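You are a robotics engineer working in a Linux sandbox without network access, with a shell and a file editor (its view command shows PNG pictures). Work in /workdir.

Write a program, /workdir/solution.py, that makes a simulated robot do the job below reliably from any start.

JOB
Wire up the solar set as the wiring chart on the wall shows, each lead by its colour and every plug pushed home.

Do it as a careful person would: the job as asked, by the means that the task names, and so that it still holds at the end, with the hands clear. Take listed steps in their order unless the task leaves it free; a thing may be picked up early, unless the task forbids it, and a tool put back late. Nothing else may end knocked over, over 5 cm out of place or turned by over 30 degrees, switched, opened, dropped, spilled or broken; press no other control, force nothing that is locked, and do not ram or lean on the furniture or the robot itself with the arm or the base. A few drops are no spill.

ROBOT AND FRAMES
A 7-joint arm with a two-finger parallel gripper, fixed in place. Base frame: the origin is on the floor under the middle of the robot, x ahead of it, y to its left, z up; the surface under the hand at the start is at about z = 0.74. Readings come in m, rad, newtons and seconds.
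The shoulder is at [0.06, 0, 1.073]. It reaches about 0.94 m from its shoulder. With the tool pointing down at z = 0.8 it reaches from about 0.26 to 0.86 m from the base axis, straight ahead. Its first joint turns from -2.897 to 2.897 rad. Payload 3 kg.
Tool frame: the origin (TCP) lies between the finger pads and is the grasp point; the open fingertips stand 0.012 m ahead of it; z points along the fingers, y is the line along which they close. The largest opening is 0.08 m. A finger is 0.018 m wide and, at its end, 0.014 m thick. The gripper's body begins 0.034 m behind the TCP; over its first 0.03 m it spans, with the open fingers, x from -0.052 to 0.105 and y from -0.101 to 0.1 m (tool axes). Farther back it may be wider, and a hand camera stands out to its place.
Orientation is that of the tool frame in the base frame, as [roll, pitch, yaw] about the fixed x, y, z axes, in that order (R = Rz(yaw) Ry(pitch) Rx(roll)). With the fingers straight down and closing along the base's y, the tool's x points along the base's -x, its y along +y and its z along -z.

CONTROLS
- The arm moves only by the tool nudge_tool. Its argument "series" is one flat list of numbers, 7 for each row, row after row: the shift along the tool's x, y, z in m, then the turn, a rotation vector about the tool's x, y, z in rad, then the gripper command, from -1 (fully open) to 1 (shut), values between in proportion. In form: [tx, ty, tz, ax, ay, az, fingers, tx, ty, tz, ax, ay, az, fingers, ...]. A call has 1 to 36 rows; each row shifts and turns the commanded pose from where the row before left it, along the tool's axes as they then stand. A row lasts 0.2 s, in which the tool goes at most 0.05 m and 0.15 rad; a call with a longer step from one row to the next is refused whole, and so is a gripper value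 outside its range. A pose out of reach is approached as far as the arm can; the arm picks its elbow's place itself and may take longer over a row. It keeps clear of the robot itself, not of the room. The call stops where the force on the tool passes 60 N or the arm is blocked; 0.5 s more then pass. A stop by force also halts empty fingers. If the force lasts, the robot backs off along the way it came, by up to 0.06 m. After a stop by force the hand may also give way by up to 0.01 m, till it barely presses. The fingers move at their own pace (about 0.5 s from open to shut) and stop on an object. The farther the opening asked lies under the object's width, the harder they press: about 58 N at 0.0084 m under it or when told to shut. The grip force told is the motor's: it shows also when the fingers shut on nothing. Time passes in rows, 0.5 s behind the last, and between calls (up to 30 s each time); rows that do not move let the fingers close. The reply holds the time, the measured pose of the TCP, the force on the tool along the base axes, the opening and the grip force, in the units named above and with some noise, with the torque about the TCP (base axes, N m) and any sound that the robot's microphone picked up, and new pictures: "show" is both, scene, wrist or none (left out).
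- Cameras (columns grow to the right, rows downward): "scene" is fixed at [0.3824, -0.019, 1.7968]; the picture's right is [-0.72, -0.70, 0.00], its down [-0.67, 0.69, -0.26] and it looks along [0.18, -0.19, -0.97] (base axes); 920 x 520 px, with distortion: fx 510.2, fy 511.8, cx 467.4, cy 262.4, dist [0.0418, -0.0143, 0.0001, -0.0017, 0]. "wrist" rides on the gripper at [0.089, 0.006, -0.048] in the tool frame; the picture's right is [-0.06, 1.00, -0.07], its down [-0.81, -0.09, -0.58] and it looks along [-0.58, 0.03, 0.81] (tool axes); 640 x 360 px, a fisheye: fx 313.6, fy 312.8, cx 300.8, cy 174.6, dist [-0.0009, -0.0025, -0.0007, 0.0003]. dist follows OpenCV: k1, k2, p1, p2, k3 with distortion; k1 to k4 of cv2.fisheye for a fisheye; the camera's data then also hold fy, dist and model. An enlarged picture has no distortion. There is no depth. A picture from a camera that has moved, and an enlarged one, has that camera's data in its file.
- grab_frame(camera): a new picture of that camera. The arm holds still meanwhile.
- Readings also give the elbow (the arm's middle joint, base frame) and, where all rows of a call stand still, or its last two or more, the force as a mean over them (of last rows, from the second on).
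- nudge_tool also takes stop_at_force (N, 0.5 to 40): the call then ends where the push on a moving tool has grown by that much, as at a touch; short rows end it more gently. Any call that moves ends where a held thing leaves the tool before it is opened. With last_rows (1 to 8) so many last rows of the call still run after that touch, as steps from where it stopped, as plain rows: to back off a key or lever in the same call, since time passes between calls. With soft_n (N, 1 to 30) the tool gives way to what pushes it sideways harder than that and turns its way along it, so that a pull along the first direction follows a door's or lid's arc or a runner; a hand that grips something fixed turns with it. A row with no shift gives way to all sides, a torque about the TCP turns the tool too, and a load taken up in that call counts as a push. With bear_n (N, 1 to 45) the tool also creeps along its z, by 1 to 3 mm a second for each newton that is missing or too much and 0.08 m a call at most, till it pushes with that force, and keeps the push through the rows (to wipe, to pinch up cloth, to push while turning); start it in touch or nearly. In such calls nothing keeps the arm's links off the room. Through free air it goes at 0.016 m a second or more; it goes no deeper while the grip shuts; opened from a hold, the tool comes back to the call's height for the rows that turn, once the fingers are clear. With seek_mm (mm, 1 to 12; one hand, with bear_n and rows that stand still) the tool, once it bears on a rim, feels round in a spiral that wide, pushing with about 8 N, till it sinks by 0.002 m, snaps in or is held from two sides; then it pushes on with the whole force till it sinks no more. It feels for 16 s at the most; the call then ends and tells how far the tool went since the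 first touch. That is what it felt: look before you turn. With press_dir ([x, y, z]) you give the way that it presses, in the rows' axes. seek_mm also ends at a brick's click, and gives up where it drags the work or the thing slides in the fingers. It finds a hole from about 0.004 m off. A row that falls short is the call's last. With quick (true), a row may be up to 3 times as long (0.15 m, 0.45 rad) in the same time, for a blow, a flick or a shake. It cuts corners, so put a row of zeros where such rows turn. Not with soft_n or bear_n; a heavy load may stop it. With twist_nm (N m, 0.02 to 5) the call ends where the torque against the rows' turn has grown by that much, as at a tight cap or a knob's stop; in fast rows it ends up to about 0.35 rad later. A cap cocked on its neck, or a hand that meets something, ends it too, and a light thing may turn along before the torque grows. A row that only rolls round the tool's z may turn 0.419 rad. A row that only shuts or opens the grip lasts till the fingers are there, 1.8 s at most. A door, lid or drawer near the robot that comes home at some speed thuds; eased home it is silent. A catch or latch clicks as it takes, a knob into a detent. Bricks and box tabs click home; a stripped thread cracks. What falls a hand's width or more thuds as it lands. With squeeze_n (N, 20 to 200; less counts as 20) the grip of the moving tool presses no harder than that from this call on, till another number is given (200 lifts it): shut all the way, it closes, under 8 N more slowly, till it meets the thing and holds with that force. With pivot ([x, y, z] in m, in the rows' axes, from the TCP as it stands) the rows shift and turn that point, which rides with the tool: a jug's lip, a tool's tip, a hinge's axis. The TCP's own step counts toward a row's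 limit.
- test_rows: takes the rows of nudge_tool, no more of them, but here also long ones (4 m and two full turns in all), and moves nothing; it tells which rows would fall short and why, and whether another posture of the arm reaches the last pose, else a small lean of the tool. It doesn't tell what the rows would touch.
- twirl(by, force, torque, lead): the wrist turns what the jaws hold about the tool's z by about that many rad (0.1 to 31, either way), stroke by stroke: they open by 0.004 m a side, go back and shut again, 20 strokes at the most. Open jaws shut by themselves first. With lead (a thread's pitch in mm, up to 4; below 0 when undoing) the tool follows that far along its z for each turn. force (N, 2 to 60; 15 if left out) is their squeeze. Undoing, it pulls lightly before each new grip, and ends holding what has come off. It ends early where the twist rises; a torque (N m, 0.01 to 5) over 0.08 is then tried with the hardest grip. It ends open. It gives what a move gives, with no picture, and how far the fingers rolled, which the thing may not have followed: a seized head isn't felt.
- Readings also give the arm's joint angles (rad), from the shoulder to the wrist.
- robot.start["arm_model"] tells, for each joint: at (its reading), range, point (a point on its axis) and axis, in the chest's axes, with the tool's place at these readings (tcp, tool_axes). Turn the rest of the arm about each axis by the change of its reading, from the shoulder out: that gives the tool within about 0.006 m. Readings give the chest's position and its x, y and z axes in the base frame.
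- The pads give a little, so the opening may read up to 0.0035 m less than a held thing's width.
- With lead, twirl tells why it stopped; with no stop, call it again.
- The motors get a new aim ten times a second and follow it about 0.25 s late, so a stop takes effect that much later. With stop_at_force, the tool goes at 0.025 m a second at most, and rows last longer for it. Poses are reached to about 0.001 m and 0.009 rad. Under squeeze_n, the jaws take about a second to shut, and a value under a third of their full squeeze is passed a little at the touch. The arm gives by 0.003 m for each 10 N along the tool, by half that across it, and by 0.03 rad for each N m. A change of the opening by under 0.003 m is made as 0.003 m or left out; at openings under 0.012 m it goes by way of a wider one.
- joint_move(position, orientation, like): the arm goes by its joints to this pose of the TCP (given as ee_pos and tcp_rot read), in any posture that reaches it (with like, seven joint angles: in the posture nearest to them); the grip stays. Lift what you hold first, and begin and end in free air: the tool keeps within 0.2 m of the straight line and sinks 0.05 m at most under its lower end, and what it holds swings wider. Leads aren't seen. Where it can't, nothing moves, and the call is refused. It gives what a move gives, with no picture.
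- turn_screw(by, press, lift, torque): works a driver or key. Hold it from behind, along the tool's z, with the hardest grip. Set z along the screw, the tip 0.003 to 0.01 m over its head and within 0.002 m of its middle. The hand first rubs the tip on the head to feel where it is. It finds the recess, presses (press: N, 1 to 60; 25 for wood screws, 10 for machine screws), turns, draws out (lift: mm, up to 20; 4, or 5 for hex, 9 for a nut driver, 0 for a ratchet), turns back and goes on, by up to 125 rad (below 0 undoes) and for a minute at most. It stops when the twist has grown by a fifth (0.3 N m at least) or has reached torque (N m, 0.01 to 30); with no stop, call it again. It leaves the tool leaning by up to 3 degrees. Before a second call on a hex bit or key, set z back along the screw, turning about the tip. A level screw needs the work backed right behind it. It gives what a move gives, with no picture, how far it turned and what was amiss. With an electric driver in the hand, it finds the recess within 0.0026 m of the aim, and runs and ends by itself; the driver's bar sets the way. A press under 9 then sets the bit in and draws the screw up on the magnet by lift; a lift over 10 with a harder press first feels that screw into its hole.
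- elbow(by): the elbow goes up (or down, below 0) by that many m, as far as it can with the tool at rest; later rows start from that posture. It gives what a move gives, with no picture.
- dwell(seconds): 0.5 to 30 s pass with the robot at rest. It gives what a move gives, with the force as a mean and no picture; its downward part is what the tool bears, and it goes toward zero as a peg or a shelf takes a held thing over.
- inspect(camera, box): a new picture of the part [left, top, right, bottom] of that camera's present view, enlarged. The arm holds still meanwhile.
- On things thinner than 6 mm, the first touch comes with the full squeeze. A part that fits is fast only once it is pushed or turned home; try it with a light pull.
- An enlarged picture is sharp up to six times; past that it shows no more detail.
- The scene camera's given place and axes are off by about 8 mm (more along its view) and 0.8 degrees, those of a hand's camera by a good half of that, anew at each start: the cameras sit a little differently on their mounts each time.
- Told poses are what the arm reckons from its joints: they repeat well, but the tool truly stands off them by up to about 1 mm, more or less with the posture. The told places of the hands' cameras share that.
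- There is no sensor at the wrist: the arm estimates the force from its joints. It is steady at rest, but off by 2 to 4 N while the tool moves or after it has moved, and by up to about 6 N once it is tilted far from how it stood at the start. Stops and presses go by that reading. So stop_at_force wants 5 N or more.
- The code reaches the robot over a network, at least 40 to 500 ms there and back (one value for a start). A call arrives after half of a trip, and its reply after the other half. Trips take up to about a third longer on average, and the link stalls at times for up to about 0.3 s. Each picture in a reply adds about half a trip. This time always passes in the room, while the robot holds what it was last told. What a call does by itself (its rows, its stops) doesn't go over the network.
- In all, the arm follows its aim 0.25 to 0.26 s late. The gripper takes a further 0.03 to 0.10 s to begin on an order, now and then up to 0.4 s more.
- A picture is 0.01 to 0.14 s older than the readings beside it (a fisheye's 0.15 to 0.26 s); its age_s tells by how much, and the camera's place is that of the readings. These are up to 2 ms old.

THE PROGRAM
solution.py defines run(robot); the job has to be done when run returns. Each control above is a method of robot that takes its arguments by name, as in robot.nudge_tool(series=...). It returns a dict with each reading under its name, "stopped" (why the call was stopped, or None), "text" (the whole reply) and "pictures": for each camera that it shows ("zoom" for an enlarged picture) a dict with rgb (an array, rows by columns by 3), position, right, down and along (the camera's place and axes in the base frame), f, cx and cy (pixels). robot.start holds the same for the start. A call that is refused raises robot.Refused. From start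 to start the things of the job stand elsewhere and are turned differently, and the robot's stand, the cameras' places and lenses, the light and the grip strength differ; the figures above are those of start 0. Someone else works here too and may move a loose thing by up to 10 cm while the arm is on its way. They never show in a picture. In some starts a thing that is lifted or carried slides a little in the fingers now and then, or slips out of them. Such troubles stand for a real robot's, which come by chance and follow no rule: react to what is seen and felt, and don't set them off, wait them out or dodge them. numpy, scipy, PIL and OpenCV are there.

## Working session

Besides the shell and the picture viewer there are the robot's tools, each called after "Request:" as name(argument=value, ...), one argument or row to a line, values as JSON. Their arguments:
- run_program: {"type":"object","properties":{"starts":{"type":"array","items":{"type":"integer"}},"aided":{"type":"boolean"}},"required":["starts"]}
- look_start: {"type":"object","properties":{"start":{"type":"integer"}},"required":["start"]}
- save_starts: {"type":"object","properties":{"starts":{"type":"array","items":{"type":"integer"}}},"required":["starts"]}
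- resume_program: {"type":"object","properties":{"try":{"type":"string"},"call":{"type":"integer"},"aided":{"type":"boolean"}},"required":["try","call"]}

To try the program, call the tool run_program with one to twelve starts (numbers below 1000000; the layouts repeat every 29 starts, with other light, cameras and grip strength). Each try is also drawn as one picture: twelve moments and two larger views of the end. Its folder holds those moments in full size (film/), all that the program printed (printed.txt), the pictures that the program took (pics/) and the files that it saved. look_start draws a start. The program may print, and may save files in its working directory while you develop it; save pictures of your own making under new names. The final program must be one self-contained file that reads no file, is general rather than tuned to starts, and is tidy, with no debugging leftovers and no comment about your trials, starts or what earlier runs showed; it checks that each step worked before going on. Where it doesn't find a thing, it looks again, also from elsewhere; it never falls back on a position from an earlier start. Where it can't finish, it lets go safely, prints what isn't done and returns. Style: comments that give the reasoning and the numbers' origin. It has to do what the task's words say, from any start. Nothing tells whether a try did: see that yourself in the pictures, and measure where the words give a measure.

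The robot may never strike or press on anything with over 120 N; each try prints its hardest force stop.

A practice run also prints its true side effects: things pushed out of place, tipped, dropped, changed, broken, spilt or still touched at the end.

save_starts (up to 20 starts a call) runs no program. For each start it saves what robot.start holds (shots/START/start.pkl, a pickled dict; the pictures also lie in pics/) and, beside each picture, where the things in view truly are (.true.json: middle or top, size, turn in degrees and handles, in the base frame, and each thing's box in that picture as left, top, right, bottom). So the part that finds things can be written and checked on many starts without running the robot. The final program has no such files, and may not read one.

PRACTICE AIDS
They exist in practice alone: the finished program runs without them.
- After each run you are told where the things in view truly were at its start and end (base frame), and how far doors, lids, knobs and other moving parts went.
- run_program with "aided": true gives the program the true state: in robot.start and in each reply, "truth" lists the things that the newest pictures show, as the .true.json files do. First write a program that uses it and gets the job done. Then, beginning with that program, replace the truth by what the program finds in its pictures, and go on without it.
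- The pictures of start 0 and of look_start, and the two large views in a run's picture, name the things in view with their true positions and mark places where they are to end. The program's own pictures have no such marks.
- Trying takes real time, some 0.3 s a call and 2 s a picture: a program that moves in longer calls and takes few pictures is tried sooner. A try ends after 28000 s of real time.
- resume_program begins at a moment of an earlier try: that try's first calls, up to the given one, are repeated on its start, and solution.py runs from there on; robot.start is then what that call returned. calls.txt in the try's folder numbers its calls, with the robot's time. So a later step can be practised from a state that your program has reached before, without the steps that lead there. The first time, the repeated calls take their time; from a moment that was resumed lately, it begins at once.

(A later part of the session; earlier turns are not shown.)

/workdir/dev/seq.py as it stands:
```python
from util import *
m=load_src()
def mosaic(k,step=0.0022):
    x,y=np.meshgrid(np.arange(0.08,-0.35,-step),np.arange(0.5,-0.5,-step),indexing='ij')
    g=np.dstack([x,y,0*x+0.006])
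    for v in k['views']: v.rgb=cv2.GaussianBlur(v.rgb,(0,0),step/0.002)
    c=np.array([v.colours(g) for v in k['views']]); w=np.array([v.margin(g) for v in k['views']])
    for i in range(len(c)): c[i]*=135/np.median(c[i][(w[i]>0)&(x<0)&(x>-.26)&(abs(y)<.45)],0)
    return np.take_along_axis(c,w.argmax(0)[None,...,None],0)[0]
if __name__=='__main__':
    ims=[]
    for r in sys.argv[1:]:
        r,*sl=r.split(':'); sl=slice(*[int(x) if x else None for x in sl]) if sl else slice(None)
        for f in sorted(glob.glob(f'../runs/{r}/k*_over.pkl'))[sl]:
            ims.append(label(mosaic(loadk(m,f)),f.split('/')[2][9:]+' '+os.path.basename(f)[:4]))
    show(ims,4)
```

Request:
run_program(
  starts=[221,250,228,231,204,209,220,214,181,183,184,187],
)

```text
start 221: the program ran to its end; ended at 1048 s after 556 calls; force stops 0; side effects: none; picture: runs/035_start221/film.png
truly, at the start (base frame, m): yellow lead middle [0.636, 0.387, 0.744]; yellow plug middle [0.5, 0.447, 0.748], turned -42.0 degrees; yellow plug middle [0.814, 0.355, 0.748], turned 9.0 degrees; red lead middle [0.586, 0.034, 0.74]; red plug middle [0.755, -0.043, 0.748], turned -44.0 degrees; red plug middle [0.549, 0.287, 0.748], turned -16.0 degrees; white lead middle [0.569, 0.196, 0.745]; white plug middle [0.64, 0.314, 0.748], turned -74.0 degrees; white plug middle [0.655, 0.131, 0.748], turned -88.0 degrees; green lead middle [0.396, 0.351, 0.745]; green plug middle [0.499, 0.295, 0.748], turned -59.0 degrees; green plug middle [0.435, 0.482, 0.748], turned -56.0 degrees; camping cup middle [0.097, 0.564, 0.779], turned -45.0 degrees; camping cup middle [0.175, 0.644, 0.779], turned -32.0 degrees
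truly, at the end (base frame, m): yellow lead middle [0.459, 0.452, 0.756]; yellow plug middle [0.427, 0.558, 0.78], turned -47.0 degrees; yellow plug middle [0.611, 0.364, 0.781], turned -46.0 degrees; red lead middle [0.695, 0.092, 0.755]; red plug middle [0.882, 0.079, 0.78], turned -46.0 degrees; red plug middle [0.698, 0.273, 0.78], turned -47.0 degrees; white lead middle [0.538, 0.321, 0.766]; white plug middle [0.533, 0.445, 0.78], turned -47.0 degrees; white plug middle [0.64, 0.334, 0.78], turned -46.0 degrees; green lead middle [0.659, 0.189, 0.767]; green plug middle [0.775, 0.192, 0.78], turned -46.0 degrees; green plug middle [0.669, 0.304, 0.781], turned -47.0 degrees
All eight plugs are home.

start 250: the program ran to its end; ended at 964 s after 594 calls; force stops 0; side effects: none; picture: runs/035_start250/film.png
truly, at the start (base frame, m): yellow lead middle [0.636, 0.387, 0.744]; yellow plug middle [0.5, 0.447, 0.748], turned -42.0 degrees; yellow plug middle [0.815, 0.356, 0.748], turned 9.0 degrees; red lead middle [0.586, 0.034, 0.74]; red plug middle [0.755, -0.043, 0.748], turned -44.0 degrees; red plug middle [0.549, 0.286, 0.748], turned -16.0 degrees; white lead middle [0.569, 0.196, 0.745]; white plug middle [0.64, 0.315, 0.748], turned -74.0 degrees; white plug middle [0.655, 0.13, 0.748], turned -88.0 degrees; green lead middle [0.396, 0.351, 0.745]; green plug middle [0.499, 0.295, 0.748], turned -59.0 degrees; green plug middle [0.435, 0.482, 0.748], turned -56.0 degrees
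truly, at the end (base frame, m): yellow lead middle [0.459, 0.451, 0.757]; yellow plug middle [0.428, 0.559, 0.78], turned -47.0 degrees; yellow plug middle [0.61, 0.364, 0.781], turned -46.0 degrees; red lead middle [0.694, 0.095, 0.755]; red plug middle [0.882, 0.08, 0.78], turned -46.0 degrees; red plug middle [0.698, 0.273, 0.78], turned -47.0 degrees; white lead middle [0.538, 0.321, 0.765]; white plug middle [0.534, 0.446, 0.78], turned -47.0 degrees; white plug middle [0.64, 0.334, 0.78], turned -47.0 degrees; green lead middle [0.659, 0.189, 0.766]; green plug middle [0.775, 0.192, 0.78], turned -46.0 degrees; green plug middle [0.668, 0.303, 0.781], turned -47.0 degrees
All eight plugs are home.

start 228: the program ran to its end; ended at 980 s after 641 calls; force stops 0; side effects: none; picture: runs/035_start228/film.png
truly, at the start (base frame, m): yellow lead middle [0.263, 0.582, 0.741]; yellow plug middle [0.028, 0.731, 0.745], turned 47.0 degrees; yellow plug middle [0.529, 0.58, 0.745], turned -42.0 degrees; red lead middle [0.537, 0.111, 0.741]; red plug middle [0.745, 0.11, 0.745], turned -30.0 degrees; red plug middle [0.429, 0.311, 0.745], turned -35.0 degrees; white lead middle [0.539, 0.133, 0.741]; white plug middle [0.519, 0.234, 0.745], turned -52.0 degrees; white plug middle [0.665, 0.158, 0.745], turned -29.0 degrees; green lead middle [0.277, 0.321, 0.741]; green plug middle [0.412, 0.317, 0.745], turned -50.0 degrees; green plug middle [0.268, 0.425, 0.745], turned -70.0 degrees
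truly, at the end (base frame, m): yellow lead middle [0.258, 0.464, 0.754]; yellow plug middle [0.264, 0.645, 0.78], turned -42.0 degrees; yellow plug middle [0.46, 0.473, 0.779], turned -41.0 degrees; red lead middle [0.573, 0.197, 0.752]; red plug middle [0.759, 0.209, 0.78], turned -41.0 degrees; red plug middle [0.564, 0.382, 0.779], turned -42.0 degrees; white lead middle [0.377, 0.43, 0.767]; white plug middle [0.381, 0.543, 0.779], turned -42.0 degrees; white plug middle [0.495, 0.443, 0.78], turned -41.0 degrees; green lead middle [0.53, 0.294, 0.764]; green plug middle [0.643, 0.311, 0.78], turned -41.0 degrees; green plug middle [0.529, 0.412, 0.78], turned -42.0 degrees
All eight plugs are home.

start 231: the program ran to its end; ended at 1312 s after 808 calls; force stops 1, the hardest at 60 N; side effects: none; picture: runs/035_start231/film.png
truly, at the start (base frame, m): yellow lead middle [0.322, 0.414, 0.74]; yellow plug middle [0.304, 0.601, 0.744], turned -61.0 degrees; yellow plug middle [0.525, 0.362, 0.744], turned -49.0 degrees; red lead middle [0.698, 0.253, 0.742]; red plug middle [0.848, 0.122, 0.744], turned -60.0 degrees; red plug middle [0.801, 0.431, 0.744], turned -81.0 degrees; white lead middle [0.631, 0.188, 0.74]; white plug middle [0.692, 0.308, 0.744], turned -80.0 degrees; white plug middle [0.718, 0.119, 0.744], turned -67.0 degrees; green lead middle [0.373, 0.411, 0.74]; green plug middle [0.493, 0.438, 0.744], turned -24.0 degrees; green plug middle [0.298, 0.532, 0.744], turned -3.0 degrees
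truly, at the end (base frame, m): yellow lead middle [0.371, 0.447, 0.75]; yellow plug middle [0.365, 0.634, 0.774], turned -45.0 degrees; yellow plug middle [0.554, 0.442, 0.774], turned -44.0 degrees; red lead middle [0.623, 0.2, 0.754]; red plug middle [0.833, 0.168, 0.774], turned -44.0 degrees; red plug middle [0.641, 0.356, 0.774], turned -46.0 degrees; white lead middle [0.465, 0.409, 0.761]; white plug middle [0.473, 0.523, 0.774], turned -46.0 degrees; white plug middle [0.583, 0.413, 0.775], turned -46.0 degrees; green lead middle [0.609, 0.267, 0.764]; green plug middle [0.722, 0.276, 0.774], turned -46.0 degrees; green plug middle [0.612, 0.385, 0.775], turned -45.0 degrees
All eight plugs are home.

start 204: the program ran to its end; ended at 910 s after 543 calls; force stops 0; side effects: none; picture: runs/035_start204/film.png
truly, at the start (base frame, m): yellow lead middle [0.024, 0.398, 0.745]; yellow plug middle [-0.159, 0.473, 0.75], turned -1.0 degrees; yellow plug middle [0.173, 0.543, 0.75], turned 31.0 degrees; red lead middle [0.387, 0.449, 0.746]; red plug middle [0.552, 0.568, 0.75], turned -1.0 degrees; red plug middle [0.227, 0.576, 0.75], turned -2.0 degrees; white lead middle [0.372, 0.408, 0.748]; white plug middle [0.291, 0.515, 0.75], turned 0.0 degrees; white plug middle [0.485, 0.464, 0.75], turned -20.0 degrees; green lead middle [0.001, 0.471, 0.746]; green plug middle [0.123, 0.492, 0.75], turned -21.0 degrees; green plug middle [-0.082, 0.598, 0.75], turned 3.0 degrees; camping cup middle [-0.332, 0.459, 0.777], turned 47.0 degrees; camping bowl middle [-0.352, 0.574, 0.766], turned -42.0 degrees; camping cup middle [-0.397, 0.391, 0.777], turned 52.0 degrees; camping cup middle [-0.379, 0.302, 0.777], turned -50.0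 degrees
truly, at the end (base frame, m): yellow lead middle [0.015, 0.485, 0.757]; yellow plug middle [-0.115, 0.612, 0.784], turned 1.0 degrees; yellow plug middle [0.147, 0.619, 0.784], turned 2.0 degrees; red lead middle [0.409, 0.496, 0.757]; red plug middle [0.545, 0.628, 0.784], turned 1.0 degrees; red plug middle [0.283, 0.622, 0.784], turned 1.0 degrees; white lead middle [0.118, 0.532, 0.771]; white plug middle [0.04, 0.617, 0.784], turned 1.0 degrees; white plug middle [0.192, 0.62, 0.785], turned 1.0 degrees; green lead middle [0.314, 0.535, 0.77]; green plug middle [0.39, 0.624, 0.784], turned 1.0 degrees; green plug middle [0.237, 0.621, 0.785], turned 1.0 degrees
All eight plugs are home.

start 209: the program ran to its end; ended at 1108 s after 628 calls; force stops 0; side effects: none; picture: runs/035_start209/film.png
truly, at the start (base frame, m): yellow lead middle [0.399, 0.327, 0.739]; yellow plug middle [0.315, 0.492, 0.743], turned -44.0 degrees; yellow plug middle [0.629, 0.332, 0.743], turned -43.0 degrees; red lead middle [0.739, 0.087, 0.739]; red plug middle [0.91, 0.032, 0.743], turned 1.0 degrees; red plug middle [0.683, 0.316, 0.743], turned -31.0 degrees; white lead middle [0.693, 0.16, 0.74]; white plug middle [0.724, 0.263, 0.743], turned -89.0 degrees; white plug middle [0.813, 0.07, 0.743], turned -100.0 degrees; green lead middle [0.446, 0.375, 0.74]; green plug middle [0.565, 0.415, 0.743], turned -31.0 degrees; green plug middle [0.434, 0.468, 0.743], turned -50.0 degrees
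truly, at the end (base frame, m): yellow lead middle [0.433, 0.402, 0.75]; yellow plug middle [0.422, 0.589, 0.775], turned -44.0 degrees; yellow plug middle [0.614, 0.402, 0.775], turned -44.0 degrees; red lead middle [0.715, 0.135, 0.752]; red plug middle [0.897, 0.13, 0.775], turned -43.0 degrees; red plug middle [0.704, 0.316, 0.774], turned -44.0 degrees; white lead middle [0.53, 0.364, 0.761]; white plug middle [0.533, 0.48, 0.775], turned -44.0 degrees; white plug middle [0.644, 0.373, 0.775], turned -43.0 degrees; green lead middle [0.668, 0.232, 0.762]; green plug middle [0.785, 0.237, 0.775], turned -43.0 degrees; green plug middle [0.674, 0.344, 0.775], turned -44.0 degrees
All eight plugs are home.

start 220: the program ran to its end; ended at 1174 s after 630 calls; force stops 0; side effects: none; picture: runs/035_start220/film.png
truly, at the start (base frame, m): yellow lead middle [0.22, 0.482, 0.745]; yellow plug middle [0.265, 0.627, 0.749], turned -103.0 degrees; yellow plug middle [0.412, 0.356, 0.749], turned -88.0 degrees; red lead middle [0.505, 0.102, 0.742]; red plug middle [0.743, 0.072, 0.749], turned -65.0 degrees; red plug middle [0.454, 0.273, 0.749], turned -53.0 degrees; white lead middle [0.534, 0.216, 0.746]; white plug middle [0.588, 0.326, 0.749], turned -89.0 degrees; white plug middle [0.622, 0.158, 0.749], turned -43.0 degrees; green lead middle [0.38, 0.448, 0.746]; green plug middle [0.496, 0.431, 0.749], turned -32.0 degrees; green plug middle [0.368, 0.583, 0.749], turned -40.0 degrees
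truly, at the end (base frame, m): yellow lead middle [0.331, 0.438, 0.759]; yellow plug middle [0.332, 0.619, 0.782], turned -45.0 degrees; yellow plug middle [0.518, 0.43, 0.781], turned -45.0 degrees; red lead middle [0.606, 0.158, 0.756]; red plug middle [0.795, 0.149, 0.782], turned -45.0 degrees; red plug middle [0.608, 0.338, 0.782], turned -46.0 degrees; white lead middle [0.435, 0.395, 0.767]; white plug middle [0.44, 0.508, 0.782], turned -46.0 degrees; white plug middle [0.548, 0.399, 0.783], turned -46.0 degrees; green lead middle [0.571, 0.252, 0.765]; green plug middle [0.686, 0.259, 0.782], turned -45.0 degrees; green plug middle [0.578, 0.369, 0.782], turned -46.0 degrees
All eight plugs are home.

start 214: the program ran to its end; ended at 1153 s after 587 calls; force stops 0; side effects: none; picture: runs/035_start214/film.png
truly, at the start (base frame, m): yellow lead middle [0.353, 0.464, 0.748]; yellow plug middle [0.328, 0.599, 0.752], turned -90.0 degrees; yellow plug middle [0.596, 0.36, 0.752], turned -107.0 degrees; red lead middle [0.634, 0.21, 0.749]; red plug middle [0.838, 0.074, 0.752], turned -83.0 degrees; red plug middle [0.617, 0.398, 0.752], turned -101.0 degrees; white lead middle [0.706, 0.173, 0.748]; white plug middle [0.757, 0.289, 0.752], turned -68.0 degrees; white plug middle [0.803, 0.136, 0.752], turned -58.0 degrees; green lead middle [0.447, 0.416, 0.748]; green plug middle [0.517, 0.459, 0.752], turned 17.0 degrees; green plug middle [0.385, 0.542, 0.752], turned -5.0 degrees
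truly, at the end (base frame, m): yellow lead middle [0.446, 0.448, 0.76]; yellow plug middle [0.447, 0.63, 0.788], turned -47.0 degrees; yellow plug middle [0.626, 0.443, 0.787], turned -47.0 degrees; red lead middle [0.713, 0.172, 0.757]; red plug middle [0.899, 0.15, 0.787], turned -47.0 degrees; red plug middle [0.722, 0.339, 0.787], turned -48.0 degrees; white lead middle [0.542, 0.404, 0.77]; white plug middle [0.555, 0.519, 0.787], turned -47.0 degrees; white plug middle [0.659, 0.409, 0.788], turned -46.0 degrees; green lead middle [0.678, 0.259, 0.769]; green plug middle [0.794, 0.263, 0.787], turned -47.0 degrees; green plug middle [0.691, 0.374, 0.788], turned -46.0 degrees
All eight plugs are home.

start 181: the program ran to its end; ended at 987 s after 557 calls; force stops 0; side effects: none; picture: runs/035_start181/film.png
truly, at the start (base frame, m): yellow lead middle [0.293, 0.359, 0.743]; yellow plug middle [0.183, 0.498, 0.749], turned -41.0 degrees; yellow plug middle [0.537, 0.39, 0.749], turned -48.0 degrees; red lead middle [0.657, 0.196, 0.747]; red plug middle [0.86, 0.182, 0.749], turned -23.0 degrees; red plug middle [0.593, 0.386, 0.749], turned -54.0 degrees; white lead middle [0.684, 0.169, 0.745]; white plug middle [0.627, 0.282, 0.749], turned 11.0 degrees; white plug middle [0.737, 0.222, 0.749], turned 26.0 degrees; green lead middle [0.385, 0.363, 0.745]; green plug middle [0.468, 0.432, 0.749], turned 6.0 degrees; green plug middle [0.312, 0.464, 0.749], turned -7.0 degrees
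truly, at the end (base frame, m): yellow lead middle [0.33, 0.459, 0.756]; yellow plug middle [0.304, 0.647, 0.781], turned -39.0 degrees; yellow plug middle [0.509, 0.478, 0.781], turned -39.0 degrees; red lead middle [0.622, 0.22, 0.756]; red plug middle [0.815, 0.229, 0.782], turned -39.0 degrees; red plug middle [0.609, 0.397, 0.781], turned -40.0 degrees; white lead middle [0.425, 0.439, 0.766]; white plug middle [0.423, 0.548, 0.782], turned -39.0 degrees; white plug middle [0.543, 0.451, 0.782], turned -39.0 degrees; green lead middle [0.58, 0.309, 0.768]; green plug middle [0.695, 0.327, 0.781], turned -39.0 degrees; green plug middle [0.576, 0.424, 0.782], turned -40.0 degrees
All eight plugs are home.

start 183: the program ran to its end; ended at 772 s after 442 calls; force stops 0; side effects: none; picture: runs/035_start183/film.png
truly, at the start (base frame, m): yellow lead middle [0.443, 0.303, 0.739]; yellow plug middle [0.464, 0.502, 0.744], turned -41.0 degrees; yellow plug middle [0.607, 0.307, 0.743], turned -11.0 degrees; red lead middle [0.619, 0.061, 0.738]; red plug middle [0.798, -0.056, 0.743], turned -75.0 degrees; red plug middle [0.668, 0.261, 0.743], turned -67.0 degrees; white lead middle [0.773, 0.013, 0.74]; white plug middle [0.729, 0.115, 0.743], turned 8.0 degrees; white plug middle [0.858, 0.075, 0.743], turned -33.0 degrees; green lead middle [0.426, 0.283, 0.739]; green plug middle [0.511, 0.263, 0.743], turned -43.0 degrees; green plug middle [0.501, 0.374, 0.743], turned -71.0 degrees
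truly, at the end (base frame, m): yellow lead middle [0.444, 0.406, 0.755]; yellow plug middle [0.478, 0.58, 0.777], turned -50.0 degrees; yellow plug middle [0.647, 0.378, 0.777], turned -50.0 degrees; red lead middle [0.712, 0.1, 0.751]; red plug middle [0.9, 0.073, 0.777], turned -50.0 degrees; red plug middle [0.732, 0.276, 0.777], turned -51.0 degrees; white lead middle [0.564, 0.348, 0.764]; white plug middle [0.578, 0.462, 0.777], turned -49.0 degrees; white plug middle [0.674, 0.343, 0.777], turned -50.0 degrees; green lead middle [0.683, 0.2, 0.763]; green plug middle [0.801, 0.192, 0.777], turned -50.0 degrees; green plug middle [0.703, 0.31, 0.777], turned -51.0 degrees
All eight plugs are home.

start 184: the program ran to its end; ended at 1131 s after 612 calls; force stops 0; side effects: none; picture: runs/035_start184/film.png
truly, at the start (base frame, m): yellow lead middle [0.326, 0.407, 0.732]; yellow plug middle [0.343, 0.61, 0.743], turned -67.0 degrees; yellow plug middle [0.49, 0.338, 0.744], turned -25.0 degrees; red lead middle [0.478, 0.227, 0.729]; red plug middle [0.647, 0.126, 0.743], turned -87.0 degrees; red plug middle [0.544, 0.399, 0.743], turned -56.0 degrees; white lead middle [0.477, 0.314, 0.741]; white plug middle [0.474, 0.441, 0.743], turned -46.0 degrees; white plug middle [0.616, 0.255, 0.743], turned -92.0 degrees; green lead middle [0.354, 0.566, 0.74]; green plug middle [0.462, 0.611, 0.743], turned -13.0 degrees; green plug middle [0.283, 0.681, 0.743], turned -9.0 degrees
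truly, at the end (base frame, m): yellow lead middle [0.373, 0.532, 0.752]; yellow plug middle [0.369, 0.727, 0.775], turned -49.0 degrees; yellow plug middle [0.545, 0.528, 0.775], turned -48.0 degrees; red lead middle [0.62, 0.26, 0.749]; red plug middle [0.807, 0.234, 0.776], turned -49.0 degrees; red plug middle [0.63, 0.431, 0.775], turned -48.0 degrees; white lead middle [0.458, 0.495, 0.767]; white plug middle [0.471, 0.611, 0.776], turned -49.0 degrees; white plug middle [0.573, 0.496, 0.776], turned -48.0 degrees; green lead middle [0.593, 0.347, 0.759]; green plug middle [0.704, 0.35, 0.776], turned -48.0 degrees; green plug middle [0.602, 0.464, 0.775], turned -49.0 degrees
All eight plugs are home.

start 187: the program ran to its end; ended at 995 s after 607 calls; force stops 0; side effects: none; picture: runs/035_start187/film.png
truly, at the start (base frame, m): yellow lead middle [0.308, 0.267, 0.721]; yellow plug middle [0.329, 0.463, 0.749], turned -59.0 degrees; yellow plug middle [0.491, 0.188, 0.749], turned -59.0 degrees; red lead middle [0.597, -0.005, 0.743]; red plug middle [0.757, -0.034, 0.748], turned -29.0 degrees; red plug middle [0.633, 0.185, 0.748], turned -58.0 degrees; white lead middle [0.693, 0.031, 0.744]; white plug middle [0.629, 0.154, 0.748], turned -21.0 degrees; white plug middle [0.815, 0.054, 0.748], turned -15.0 degrees; green lead middle [0.431, 0.366, 0.744]; green plug middle [0.51, 0.308, 0.748], turned -45.0 degrees; green plug middle [0.492, 0.499, 0.748], turned -56.0 degrees; camping cup middle [0.148, 0.638, 0.779], turned -83.0 degrees; camping cup middle [0.043, 0.597, 0.779], turned -89.0 degrees; camping cup middle [0.004, 0.509, 0.779], turned -76.0 degrees
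truly, at the end (base frame, m): yellow lead middle [0.399, 0.365, 0.756]; yellow plug middle [0.411, 0.551, 0.784], turned -51.0 degrees; yellow plug middle [0.579, 0.352, 0.784], turned -50.0 degrees; red lead middle [0.649, 0.063, 0.756]; red plug middle [0.833, 0.043, 0.783], turned -50.0 degrees; red plug middle [0.668, 0.244, 0.783], turned -51.0 degrees; white lead middle [0.493, 0.321, 0.767]; white plug middle [0.512, 0.433, 0.783], turned -51.0 degrees; white plug middle [0.608, 0.315, 0.785], turned -50.0 degrees; green lead middle [0.612, 0.177, 0.775]; green plug middle [0.734, 0.162, 0.783], turned -50.0 degrees; green plug middle [0.638, 0.28, 0.783], turned -51.0 degrees
All eight plugs are home.
```

```bash
cd /workdir/dev; python3 summ.py 035
```

```text
181 t=986 YWYWGRGR [-1, 2, -1, 3, -1, -1, -2, -1] 
       y0'23 Cg1 y2'25 Tr1 r5'24 Tr23 Tr1h r7'30 Cg1 Cw1 g6'33 Tg1 g4'24 w1'32 Tw7 w3'34
183 t=771 YWYWGRGR [1, -1, 0, 4, 0, 1, -1, -1] 
       y2'12 y0'14 r5'8 r7'12 Tg11 Cw1 Cw1 g6'12 g4'13 w1'12 Tw7 w3'12
184 t=1130 YWYWGRGR [0, 1, 0, 4, 0, 1, -1, -1] 
       Tg5(STOP k11)<k11 s now the measured one> Tg3 r7'25 Cy1 r5'18 y0'14 Cw1 Ty1 Cg1 Ty9(STOP k35) Ty1h<k37 came down on something> Ty1h<k39 came down on something> Ty21 y2'16 w1'11 w3'16 g6'18 Tg7 g4'18
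187 t=994 YWYWGRGR [-1, -2, 0, -1, -1, -1, -1, -1] 
       r7'24 Tr5<k15 ingers missed the cord> Tr9 r5'21 y0'28 Cg1 y2~'26 Cw1 g6'29 Tg27 g4'24 w1'20 Tw11 Tw5 Tw3 Tw1{thud} Tw11 w3'31
204 t=910 YWYWGRGR [-1, -2, 0, -3, -1, -1, -2, -1] 
       r7'20 Cw1 r5'23 Cg1 y2'23 Ty1 y0'23 Cw1 Cg1 w1'14(OOR) w3'47 g6(OOR)[AS a pose is out of reach]<k45 e plug did not go home> g6'24 Tg11 g4'31
209 t=1108 YWYWGRGR [-1, 3, 0, 5, -1, 0, -1, 0] 
       Tw5 y0'7 y2'7 r5'5 Tr21 Tr1 Tr15 Tr11 Tr13 Tr7 Tr1 Tr1 r7'10 Cg7 Cw1 g6'7 g4'17 w1'10 Tw9 w3'9
214 t=1151 YWYWGRGR [1, 6, 2, 5, 0, 2, 0, 0] 
       Tw1 Tg1 r7'5 Tr1h<k19 came down on something> Tr1h<k21 came down on something> Tr17 r5'5 y2'7 Ty17 Ty1 y0'8 Cg1 Cw1 w1'9 Tw1h w3'5 g6'6 Tg9 g4'6
220 t=1173 YWYWGRGR [0, 4, 1, 3, 0, 0, 0, -1] 
       Tw5 r7'33 Cw1 r5'23 Ty1 Cg1 y2'21 Ty21 y0'19 Cw1 Cg7 Tg1h g6'29 Tg1h g4'34 w1'25 Tw11 Tw1 w3'39
221 t=1046 YWYWGRGR [1, 3, 0, 3, -1, 0, 0, 0] 
       r7'19 Tr1h r5'11 y0'9 Ty11 Ty17 Ty11(STOP k29) Ty1h Cg1 y2'10 Cw9 w1'10 Tw9 w3'13 g6'11 Tg11 g4'9
228 t=980 YWYWGRGR [0, 5, 2, 4, 1, 1, 1, 0] 
       Tr9 r5'8 Tr23(STOP k26) r7'13 Cw1 g6'8 g4'8 Ty13 Ty7 y2'7 Ty1 Ty7(OOR) y0'8 w1'11 Tw7 w3'10
231 t=1312 YWYWGRGR [1, 3, 1, 3, 0, 1, 0, 0] 
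       Tw5(STOP k11)<k11 ingers missed the cord> Tw33 y0'11 y2'9 Tr23 r7!45<k25 e plug did not go home> r7'8 Tr9 Tr11 Tr15 Tr17 Tr19 Tr3 r5'8 Tg1 Cw1 Cg1 g6'10 Tg9 Tg29 w1'9 Tg1 Cw1 w3'9 g4'8
250 t=963 YWYWGRGR [0, 4, 2, 4, 1, 0, 1, 0] 
       r7'18 Tr1h r5'15 y0'16 Ty11 Ty19(STOP k27)<k27 s now the measured one> Ty23(STOP k29)<k29 s now the measured one> Tw1 Cg1 w1'15 Tw7 w3'11 g6'19 Tg11 g4'17 Ty39 Ty11 y2'7
```

```bash
cd /workdir/runs; awk '/== k11/,/== k15/; /== k25/,/== k30/' 035_start231/trace.txt | cut -c1-420; grep -B3 -A1 "push snap 47" 035_start204/trace.txt | cut -c1-400; cd ../dev; python3 seq.py 035_start231:0:20
```

```text
== k11 t=44 ........ out [] y(-79,351,-14,0.14) y(-91,25,-4,0.07) g(-132,307,42,0.12) g(-59,102,20,0.07) r(9,-92) r(-32,-373,-17,0.13) w(-11,-131,-34,0.08) w(-126,-283,-24,0.15)
tug white end [-0.012 -0.131] index 5 spot [-0.032 -0.117] goal [-0.11 -0.16] [-8. -8. 28.  8.] avoid [] height 0.08
move: stopped in row 8: the force on the tool passed its limit at 60 N (the readings are from after the stop); the commanded pose is now the measured one [] [0.311, 0.84, 0.192, 1.936, 0.295, -0.105, -0.543]
  tug grip [-0.0383 -0.1165  0.0184] 0.0041 0.1
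  SETBACK the fingers missed the cord [-0.0383 -0.1165  0.0184] [ 0.6233 -1.1874 -2.84  ] 0.0041

== k13 t=83 ........ out [] y(-78,351,-14,0.14) y(-90,25,-4,0.07) g(-131,308,42,0.11) g(-59,102,20,0.07) r(8,-92) r(-32,-374,-16,0.14) w(-10,-131,-35,0.07) w(-125,-284,-27,0.14)
tug white end [-0.01  -0.131] index 33 spot [-0.152 -0.145] goal [-0.215 -0.28 ] [23. 23. 10. 13.] avoid [] height 0.08
  tug grip [-0.158  -0.1463  0.0167] 0.0029 25.9
  tug end 0.0029 26.3

== k15 t=128 ........ out [] y(-78,351,-14,0.13) y(-90,25,-4,0.07) g(-131,307,42,0.11) g(-59,102,20,0.07) r(10,-100) r(-22,-399,-11,0.14) w(-93,-191,-22,0.11) w(-141,-315,20,0.16)
== k25 t=279 Y.Y..... out [1, 0] g(-131,307,42,0.10) g(-59,102,20,0.07) r(9,-106) r(-96,-320,18,0.12) w(-93,-191,-23,0.11) w(-140,-316,20,0.24)
plug_in red [-0.0965 -0.3202] 19 -> 7
  close [(array([-1.2,  1.2]), -5, 0.06)]
  grip [-0.7  0.9  1. ] open -0.8 roll 0 [-0.047, 0.89, 0.199, 1.677, 0.709, 0.382, -1.609]
    push stuck 45 [0.7 0.1 0.3] -10.1:0/1 -8.0:0/0 -6.1:0/1 -4.1:1/2 -3.4:5/3 -3.3:7/2 -3.2:11/2 -2.7:13/2 -2.4:17/2 -1.7:22/2 -1.6:24/2 -0.5:28/2 0.6:30/1 0.6:36/3 0.6:37/2 0.7:40/1 0.7:45/2 0.7:45/2 0.7:45/0
  SETBACK the plug did not go home [-0.1094 -0.3603  0.0811] [-0.5645 -1.4147 -3.2   ] 0.0112

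== k29 t=366 Y.Y..... out [1, 0] g(-132,307,42,0.11) g(-59,102,20,0.07) r(7,-93) r(-94,-361,-5,0.12) w(-94,-192,-27,0.11) w(-140,-317,17,0.21)
plug_in red [-0.0942 -0.362 ] -6 -> 7
  close [(array([-0.7,  0.6]), 1, 0.05)]
  grip [-2.2 -0.7  0.6] open -0.9 roll 0 [-0.047, 0.935, 0.188, 1.632, 0.625, 0.241, -1.248]
    push snap 8 [ 1.4 -0.2  0.1] -10.0:0/0 -7.8:0/0 -5.6:0/1 -4.1:1/2 -3.2:4/2 -1.4:8/2 -0.1:7/1 1.4:7/1

== k33 t=422 Y.Y....R out [1, 0, -2] g(-132,307,42,0.12) g(-59,101,20,0.07) r(7,-93) w(-95,-192,-27,0.10) w(-140,-317,16,0.17)
tug red end [ 0.008 -0.094] index 9 spot [-0.034 -0.076] goal [-0.155 -0.06 ] [  8.   8.  28. -19.] avoid [] height 0.03
  tug grip [-0.0408 -0.0759  0.018 ] 0.0036 3.3
  tug end 0.0036 4.2

== k35 t=461 Y.Y....R out [1, 0, -2] g(-132,307,42,0.10) g(-59,102,20,0.07) r(11,-103) w(-95,-192,-27,0.12) w(-140,-317,15,0.17)
tug red end [ 0.011 -0.102] index 11 spot [-0.036 -0.078] goal [-0.155 -0.13 ] [-8. -8. 28. 18.] avoid [] height 0.03
  tug grip [-0.0418 -0.0768  0.0184] 0.0026 26.3
  tug end 0.0033 0.0

== k37 t=503 Y.Y....R out [1, 0, -2] g(-132,307,42,0.11) g(-59,102,20,0.07) r(12,-105) w(-95,-192,-27,0.10) w(-140,-317,16,0.17)
tug red end [ 0.012 -0.103] index 15 spot [-0.054 -0.074] goal [-0.17  0.01] [ -9.  -9.  10. -23.] avoid [] height 0.03
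  tug grip [-0.0583 -0.0726  0.0169] 0.0032 10.4
  tug end 0.0036 0.0

== k39 t=544 Y.Y....R out [0, 0, -2] g(-131,307,43,0.11) g(-59,102,20,0.06) r(11,-104) w(-95,-192,-27,0.11) w(-140,-317,16,0.17)
tug red end [ 0.012 -0.104] index 17 spot [-0.063 -0.071] goal [-0.215 -0.1  ] [-10. -10.  10.   9.] avoid [] height 0.03
  tug grip [-0.0679 -0.0716  0.0168] 0.003 26.2
  tug end 0.0039 0.1

== k41 t=584 Y.Y....R out [0, 0, -2] g(-131,308,42,0.11) g(-59,102,20,0.07) r(11,-105) w(-95,-192,-27,0.10) w(-140,-317,15,0.17)
tug red end [ 0.012 -0.104] index 19 spot [-0.072 -0.069] goal [-0.17  0.06] [-11. -11.  10. -31.] avoid [] height 0.03
  tug grip [-0.0772 -0.0704  0.017 ] 0.003 25.7
  tug end 0.003 26.2

== k43 t=627 Y.Y....R out [0, 0, -1] g(-131,307,42,0.11) g(-59,102,20,0.06) r(-95,-17,-61,0.11) w(-95,-192,-27,0.12) w(-140,-318,16,0.16)
tug red end [-0.096 -0.017] index 3 spot [-0.101 -0.004] goal [-0.11  0.01] [-41. -41.  10.  76.] avoid [] height 0.08
  tug grip [-0.1045 -0.0001  0.0169] 0.012 18.0
  tug end 0.012 18.1

== k45 t=669 Y.Y....R out [1, 0, -1] g(-132,307,42,0.10) g(-59,102,20,0.07) r(-93,9,-14,0.07) w(-95,-192,-27,0.10) w(-140,-317,15,0.17)
plug_in red [-0.0934  0.0099] -14 -> 5
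  close [(array([-0.9,  0.5]), 0, 0.03)]
  grip [-0.9  0.   1.6] open -1.1 roll 0 [0.885, 0.712, -0.298, 2.293, -0.346, -0.344, 0.524]
    push snap 8 [-0.9  0.7  0.8] -9.6:0/0 -7.8:0/0 -6.5:3/1 -5.1:5/2 -4.2:7/1 -2.7:8/1 -0.9:8/1

== k49 t=726 Y.Y..R.R out [1, 0, -1, -1] g(-131,307,42,0.11) g(-59,102,20,0.06) w(-95,-192,-27,0.12) w(-140,-317,15,0.17)
tug green end [-0.06   0.103] index 1 spot [-0.065  0.102] goal [-0.11  0.11] [ 6.  6. 28. -6.] avoid [] height 0.08
  tug grip [-0.0691  0.101   0.0187] 0.0115 18.4
  tug end 0.0114 18.4

== k51 t=767 Y.Y..R.R out [0, 0, -1, -1] g(-128,309,20,0.15) g(-98,110,4,0.09) w(-95,-192,-27,0.11) w(-140,-317,16,0.17)
tug white end [-0.096 -0.193] index 1 spot [-0.101 -0.192] goal [-0.17  0.03] [-28. -28.  10.  63.] avoid [6] height 0.08
clear
  tug grip [-0.1059 -0.1897  0.0162] 0.0114 18.9
  tug end 0.0113 18.4

== k53 t=816 Y.Y..R.R out [1, 0, 0, 0] g(-128,309,20,0.15) g(-98,110,4,0.09) w(-161,34,30,0.08) w(-168,-228)

== k54 t=820 Y.Y..R.? out [1, 0, 0, 0] g(-128,309,19,0.10) g(-98,110,2,0.09) w(-161,34,29,0.12) w(-171,-223)

== k55 t=825 Y.Y..R.R out [1, 0, 0, -1] g(-128,308,19,0.18) g(-98,110,4,0.15) w(-161,34,32,0.09) w(-126,-261,-39,0.09)
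tug green end [-0.098  0.111] index 1 spot [-0.103  0.111] goal [-0.17 -0.11] [  4.   4.  10. -39.] avoid [1] height 0.08
clear
  tug grip [-0.1052  0.1096  0.0169] 0.0114 16.3
  tug end 0.0114 16.4

== k57 t=875 Y.Y..R.R out [0, 0, -1, -1] g(-135,173,40,0.06) g(-163,-112,-34,0.06) w(-161,34,30,0.08) w(-171,-224)

== k58 t=878 Y.Y..R.? out [1, 0, 0, 0] g(-135,173,40,0.09) g(-163,-112,-35,0.15) w(-161,34,28,0.12) w(-121,-272)

== k59 t=882 Y.Y..R.R out [2, 0, 0, 0] g(-136,172,41,0.13) g(-163,-112,-34,0.09) w(-161,34,32,0.09) w(-127,-261,-38,0.09)
plug_in green [-0.1637 -0.1127] -35 -> 6
  close [(array([-0.6,  0.6]), 0, 0.03)]
  grip [0.3 0.2 1.6] open -0.9 roll 0 [1.075, 0.852, -0.782, 2.318, -0.808, -0.492, 1.279]
    push snap 10 [-0.9  0.3 -0.1] -9.6:0/1 -7.8:1/0 -6.2:2/2 -5.4:4/2 -3.7:7/2 -3.1:10/2 -0.9:10/0

== k63 t=942 Y.Y..RGR out [1, 0, 0, -2, -1] g(-141,83,68,0.12) w(-143,20,16,0.12) w(-120,-270)

== k64 t=946 Y.Y..RGR out [1, 0, 0, -2, 0] g(-142,82,70,0.12) w(-143,20,14,0.17) w(-122,-272)

== k65 t=950 Y.Y..RGR out [2, 1, 1, -1, 0] g(-142,82,68,0.10) w(-144,20,17,0.12) w(-127,-261,-38,0.09)
tug green end [-0.142  0.083] index 9 spot [-0.158  0.042] goal [-0.125 -0.03 ] [ 96.  96.  10. -61.] avoid [] height 0.08
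  tug grip [-0.1585  0.0372  0.0167] 0.0038 2.6
  tug end 0.0038 3.3

== k67 t=991 Y.Y..RGR out [1, 0, 0, -1, -1] g(-85,-4,11,0.09) w(-111,4,4,0.08) w(-119,-271)

== k68 t=995 Y.Y..RGR out [1, 0, 0, -1, 0] g(-85,-4,11,0.17) w(-111,4,1,0.13) w(-121,-273)

== k69 t=1000 Y.Y..RGR out [1, 0, 0, -1, -1] g(-85,-4,13,0.09) w(-111,4,6,0.10) w(-126,-261,-37,0.10)
tug green end [-0.086 -0.005] index 29 spot [-0.172 -0.092] goal [-0.17 -0.22] [141. -39.  28. -35.] avoid [] height 0.08
  tug grip [-0.1767 -0.0911  0.0178] 0.0039 0.8
  tug end 0.0027 25.7

== k71 t=1044 Y.Y..RGR out [1, 1, 0, -1, 0] g(-169,-79,54,0.10) w(-112,1,6,0.08) w(-126,-259,-32,0.11)
plug_in white [-0.1126  0.0017] 6 -> 1
  close [(array([-0.9, -0.1]), 0, 0.08)]
  grip [-1.7 -1.9  0.8] open -1.2 roll 0 [-0.042, 0.85, 0.768, 2.243, 0.909, -0.414, -1.442]
    push snap 9 [-1.2 -0.2  0.1] -10.3:0/1 -8.2:0/0 -6.8:2/0 -5.3:4/1 -4.3:8/1 -2.9:9/1 -1.2:9/1
test_rows: would fall short: row 2 (row 2: joint 5, 6 at its end (1 is at the shoulder); short by 0.031 m and 0.017 rad; another posture of the arm reaches the last pose) [0.658, 0.913, 0.513, 1.623, 1.855, -0.466, -1.906]

== k75 t=1107 YWY..RGR out [1, 2, 0, 0, -1, -1] g(-108,-12,30,0.13) w(-130,-98,-64,0.08)
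tug green end [-0.108 -0.013] index 1 spot [-0.113 -0.013] goal [-0.11  0.01] [ 45.  45.  28. -45.] avoid [] height 0.08
  tug grip [-0.1163 -0.0174  0.018 ] 0.0114 20.1
  tug end 0.0114 19.7

== k77 t=1148 YWY..RGR out [1, 2, 1, 0, 0, 0] g(-97,10,30,0.11) w(-129,-96,-65,0.09)
tug white end [-0.129 -0.097] index 1 spot [-0.13  -0.092] goal [-0.185  0.02 ] [-65. -65.  10. 100.] avoid [4] height 0.08
clear
  tug grip [-0.1315 -0.0884  0.017 ] 0.0114 17.5
  tug end 0.0113 17.8

== k79 t=1194 YWY..RGR out [1, 2, 1, 0, -1, 0] g(-235,39,100,0.11) w(-171,21,29,0.07)
plug_in white [-0.1717  0.0212] 30 -> 3
  close [(array([-0.7, -0.2]), 0, 0.05)]
  grip [-2.4 -1.2  1. ] open 0.2 roll 0 [0.592, 0.531, 0.07, 2.283, 1.806, 0.258, -2.417]
    push snap 9 [-0.4 -0.2  0.2] -10.7:0/0 -8.3:0/1 -6.6:0/1 -5.5:2/1 -4.4:5/1 -3.0:9/0 -0.4:9/0

== k83 t=1251 YWYW.RGR out [1, 3, 0, 2, 0, 0, -1] g(-235,39,100,0.11)
plug_in green [-0.2353  0.0399] 100 -> 4
  close [(array([-0.3, -0.5]), 0, 0.04)]
  grip [-0.3 -0.4  1. ] open -0.9 roll 0 [0.548, 0.501, -0.021, 2.314, 0.75, 0.691, -2.676]
    push snap 8 [-1.3 -0.1  0.4] -10.0:0/0 -8.8:2/0 -7.3:2/0 -6.4:5/1 -5.2:8/1 -2.9:8/0 -1.3:8/1

== k87 t=1312 YWYWGRGR out [1, 3, 1, 3, 0, 1, 0, 0] 
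plug_in white [-0.1349 -0.09  ] -68 -> 3
  close [(array([-0.8,  0.9]), -1, 0.17)]
  grip [-0.1 -0.5 -1. ] open -1.0 roll 0 [1.78, 0.73, -0.688, 2.251, -0.958, -0.07, 1.866]
    push snap 47 [-0.  -0.3  0.9] -9.2:0/0 -8.6:2/0 -8.0:6/0 -6.2:9/1 -5.9:13/1 -5.6:16/0 -4.8:21/1 -4.7:28/2 -4.7:31/1 -2.2:31/0 -1.7:35/1 -1.6:40/2 -1.5:44/1 -0.0:47/2
test_rows: would fall short: row 2 (row 2: joint 6, 7 at its end (1 is at the shoulder); short by 0.102 m and 0.017 rad; another posture of the arm reaches the last pose) [1.557, 0.815, -0.469, 1.794, -1.726, -0.473, 1.581]
```

View /workdir/tmp/m.jpg

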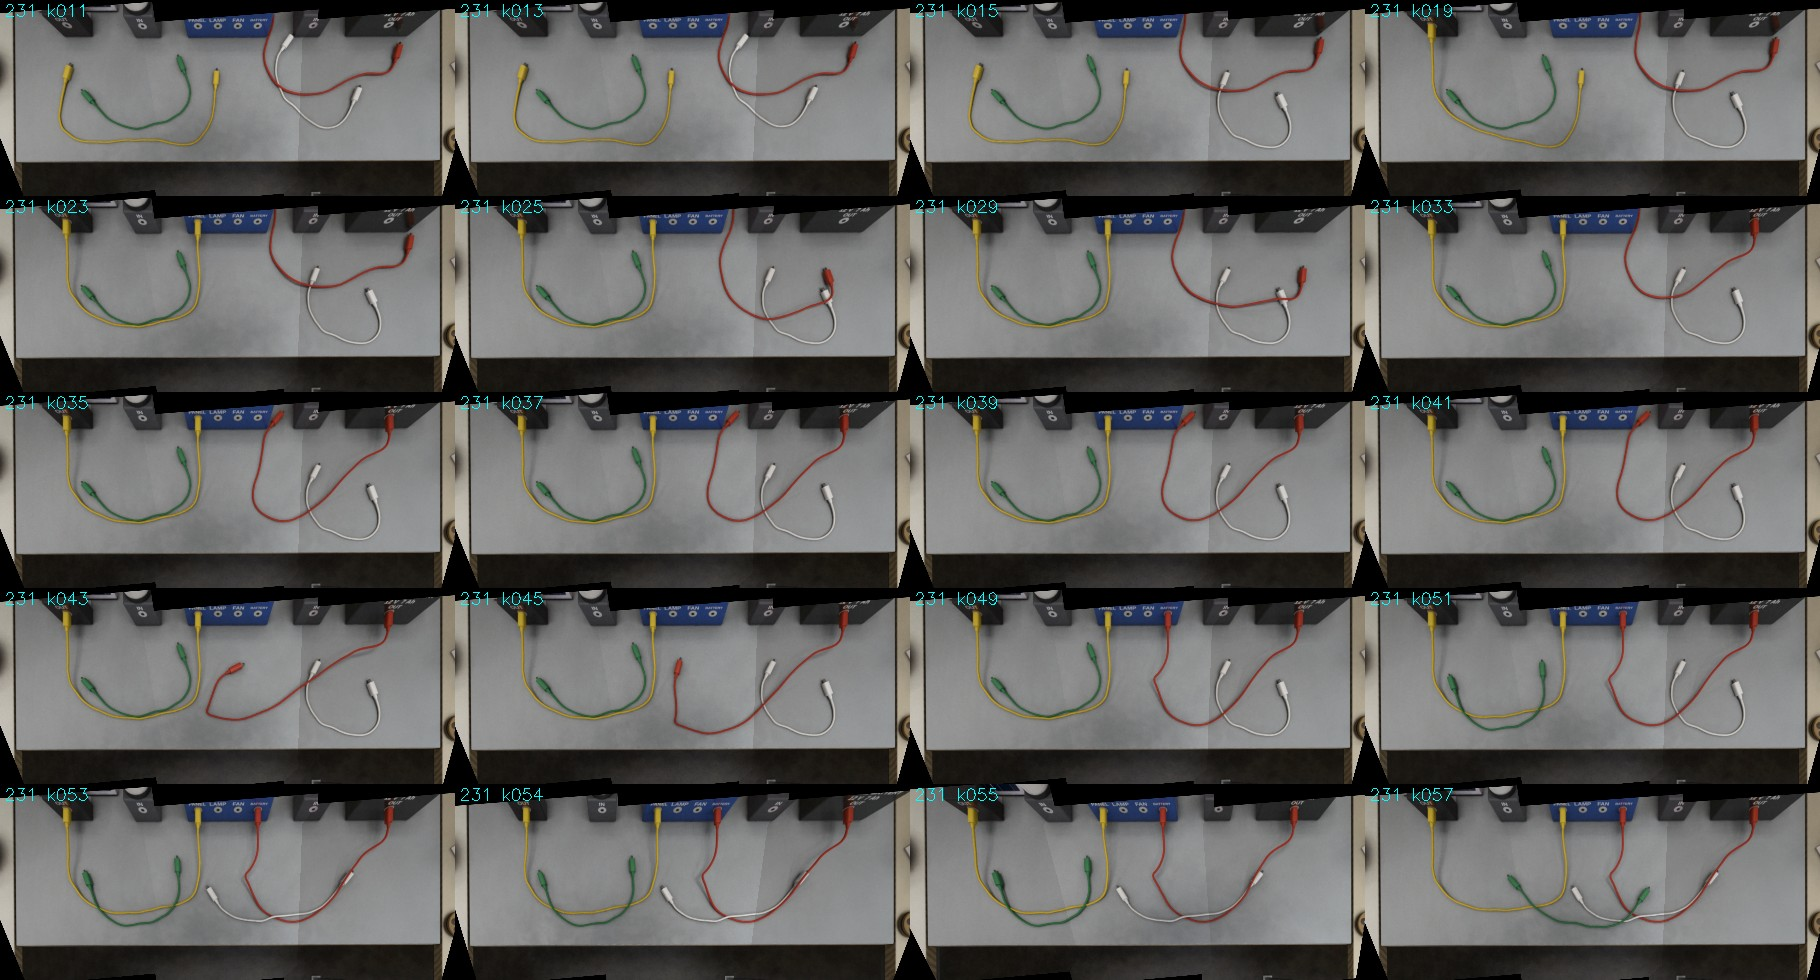

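```bash
cd /workdir; ls; ls dev dev/src; wc -l dev/src/*.py solution.py; cat dev/build.sh
```

```text
__pycache__
dev
pics
runs
shots
solution.py
start0
tmp
dev:
ba0.py
bench.pkl
build.sh
coarse.py
e.py
e1.py
e2.py
e3.py
e4.py
ex1.py
ex2.py
ex3.py
ex4.py
ex5.py
ex6.py
ex7.py
ex8.py
ex9.py
held.py
lay.py
lib0.py
mkprobe.py
mkres.py
mont.py
pads.py
rep.py
seq.py
src
src_v1
src_v2
src_v3
src_v4
summ.py
t1.py
t10.py
t11.py
t12.py
t13.py
t14.py
t15.py
t16.py
t17.py
t18.py
t2.py
t3.py
t4.py
t5.py
t6.py
t7.py
t8.py
t9.py
util.py
x_survey.npy
x_surveyz.npy

dev/src:
10_base.py
15_dev.py
20_hand.py
30_bench.py
40_sight.py
50_room.py
60_job.py
   134 dev/src/10_base.py
    15 dev/src/15_dev.py
   183 dev/src/20_hand.py
   141 dev/src/30_bench.py
   215 dev/src/40_sight.py
    54 dev/src/50_room.py
   641 dev/src/60_job.py
  1383 solution.py
  2766 total
cd /workdir/dev && cat src/*.py > ../solution.py && python3 -m py_compile ../solution.py && wc -l ../solution.py
```

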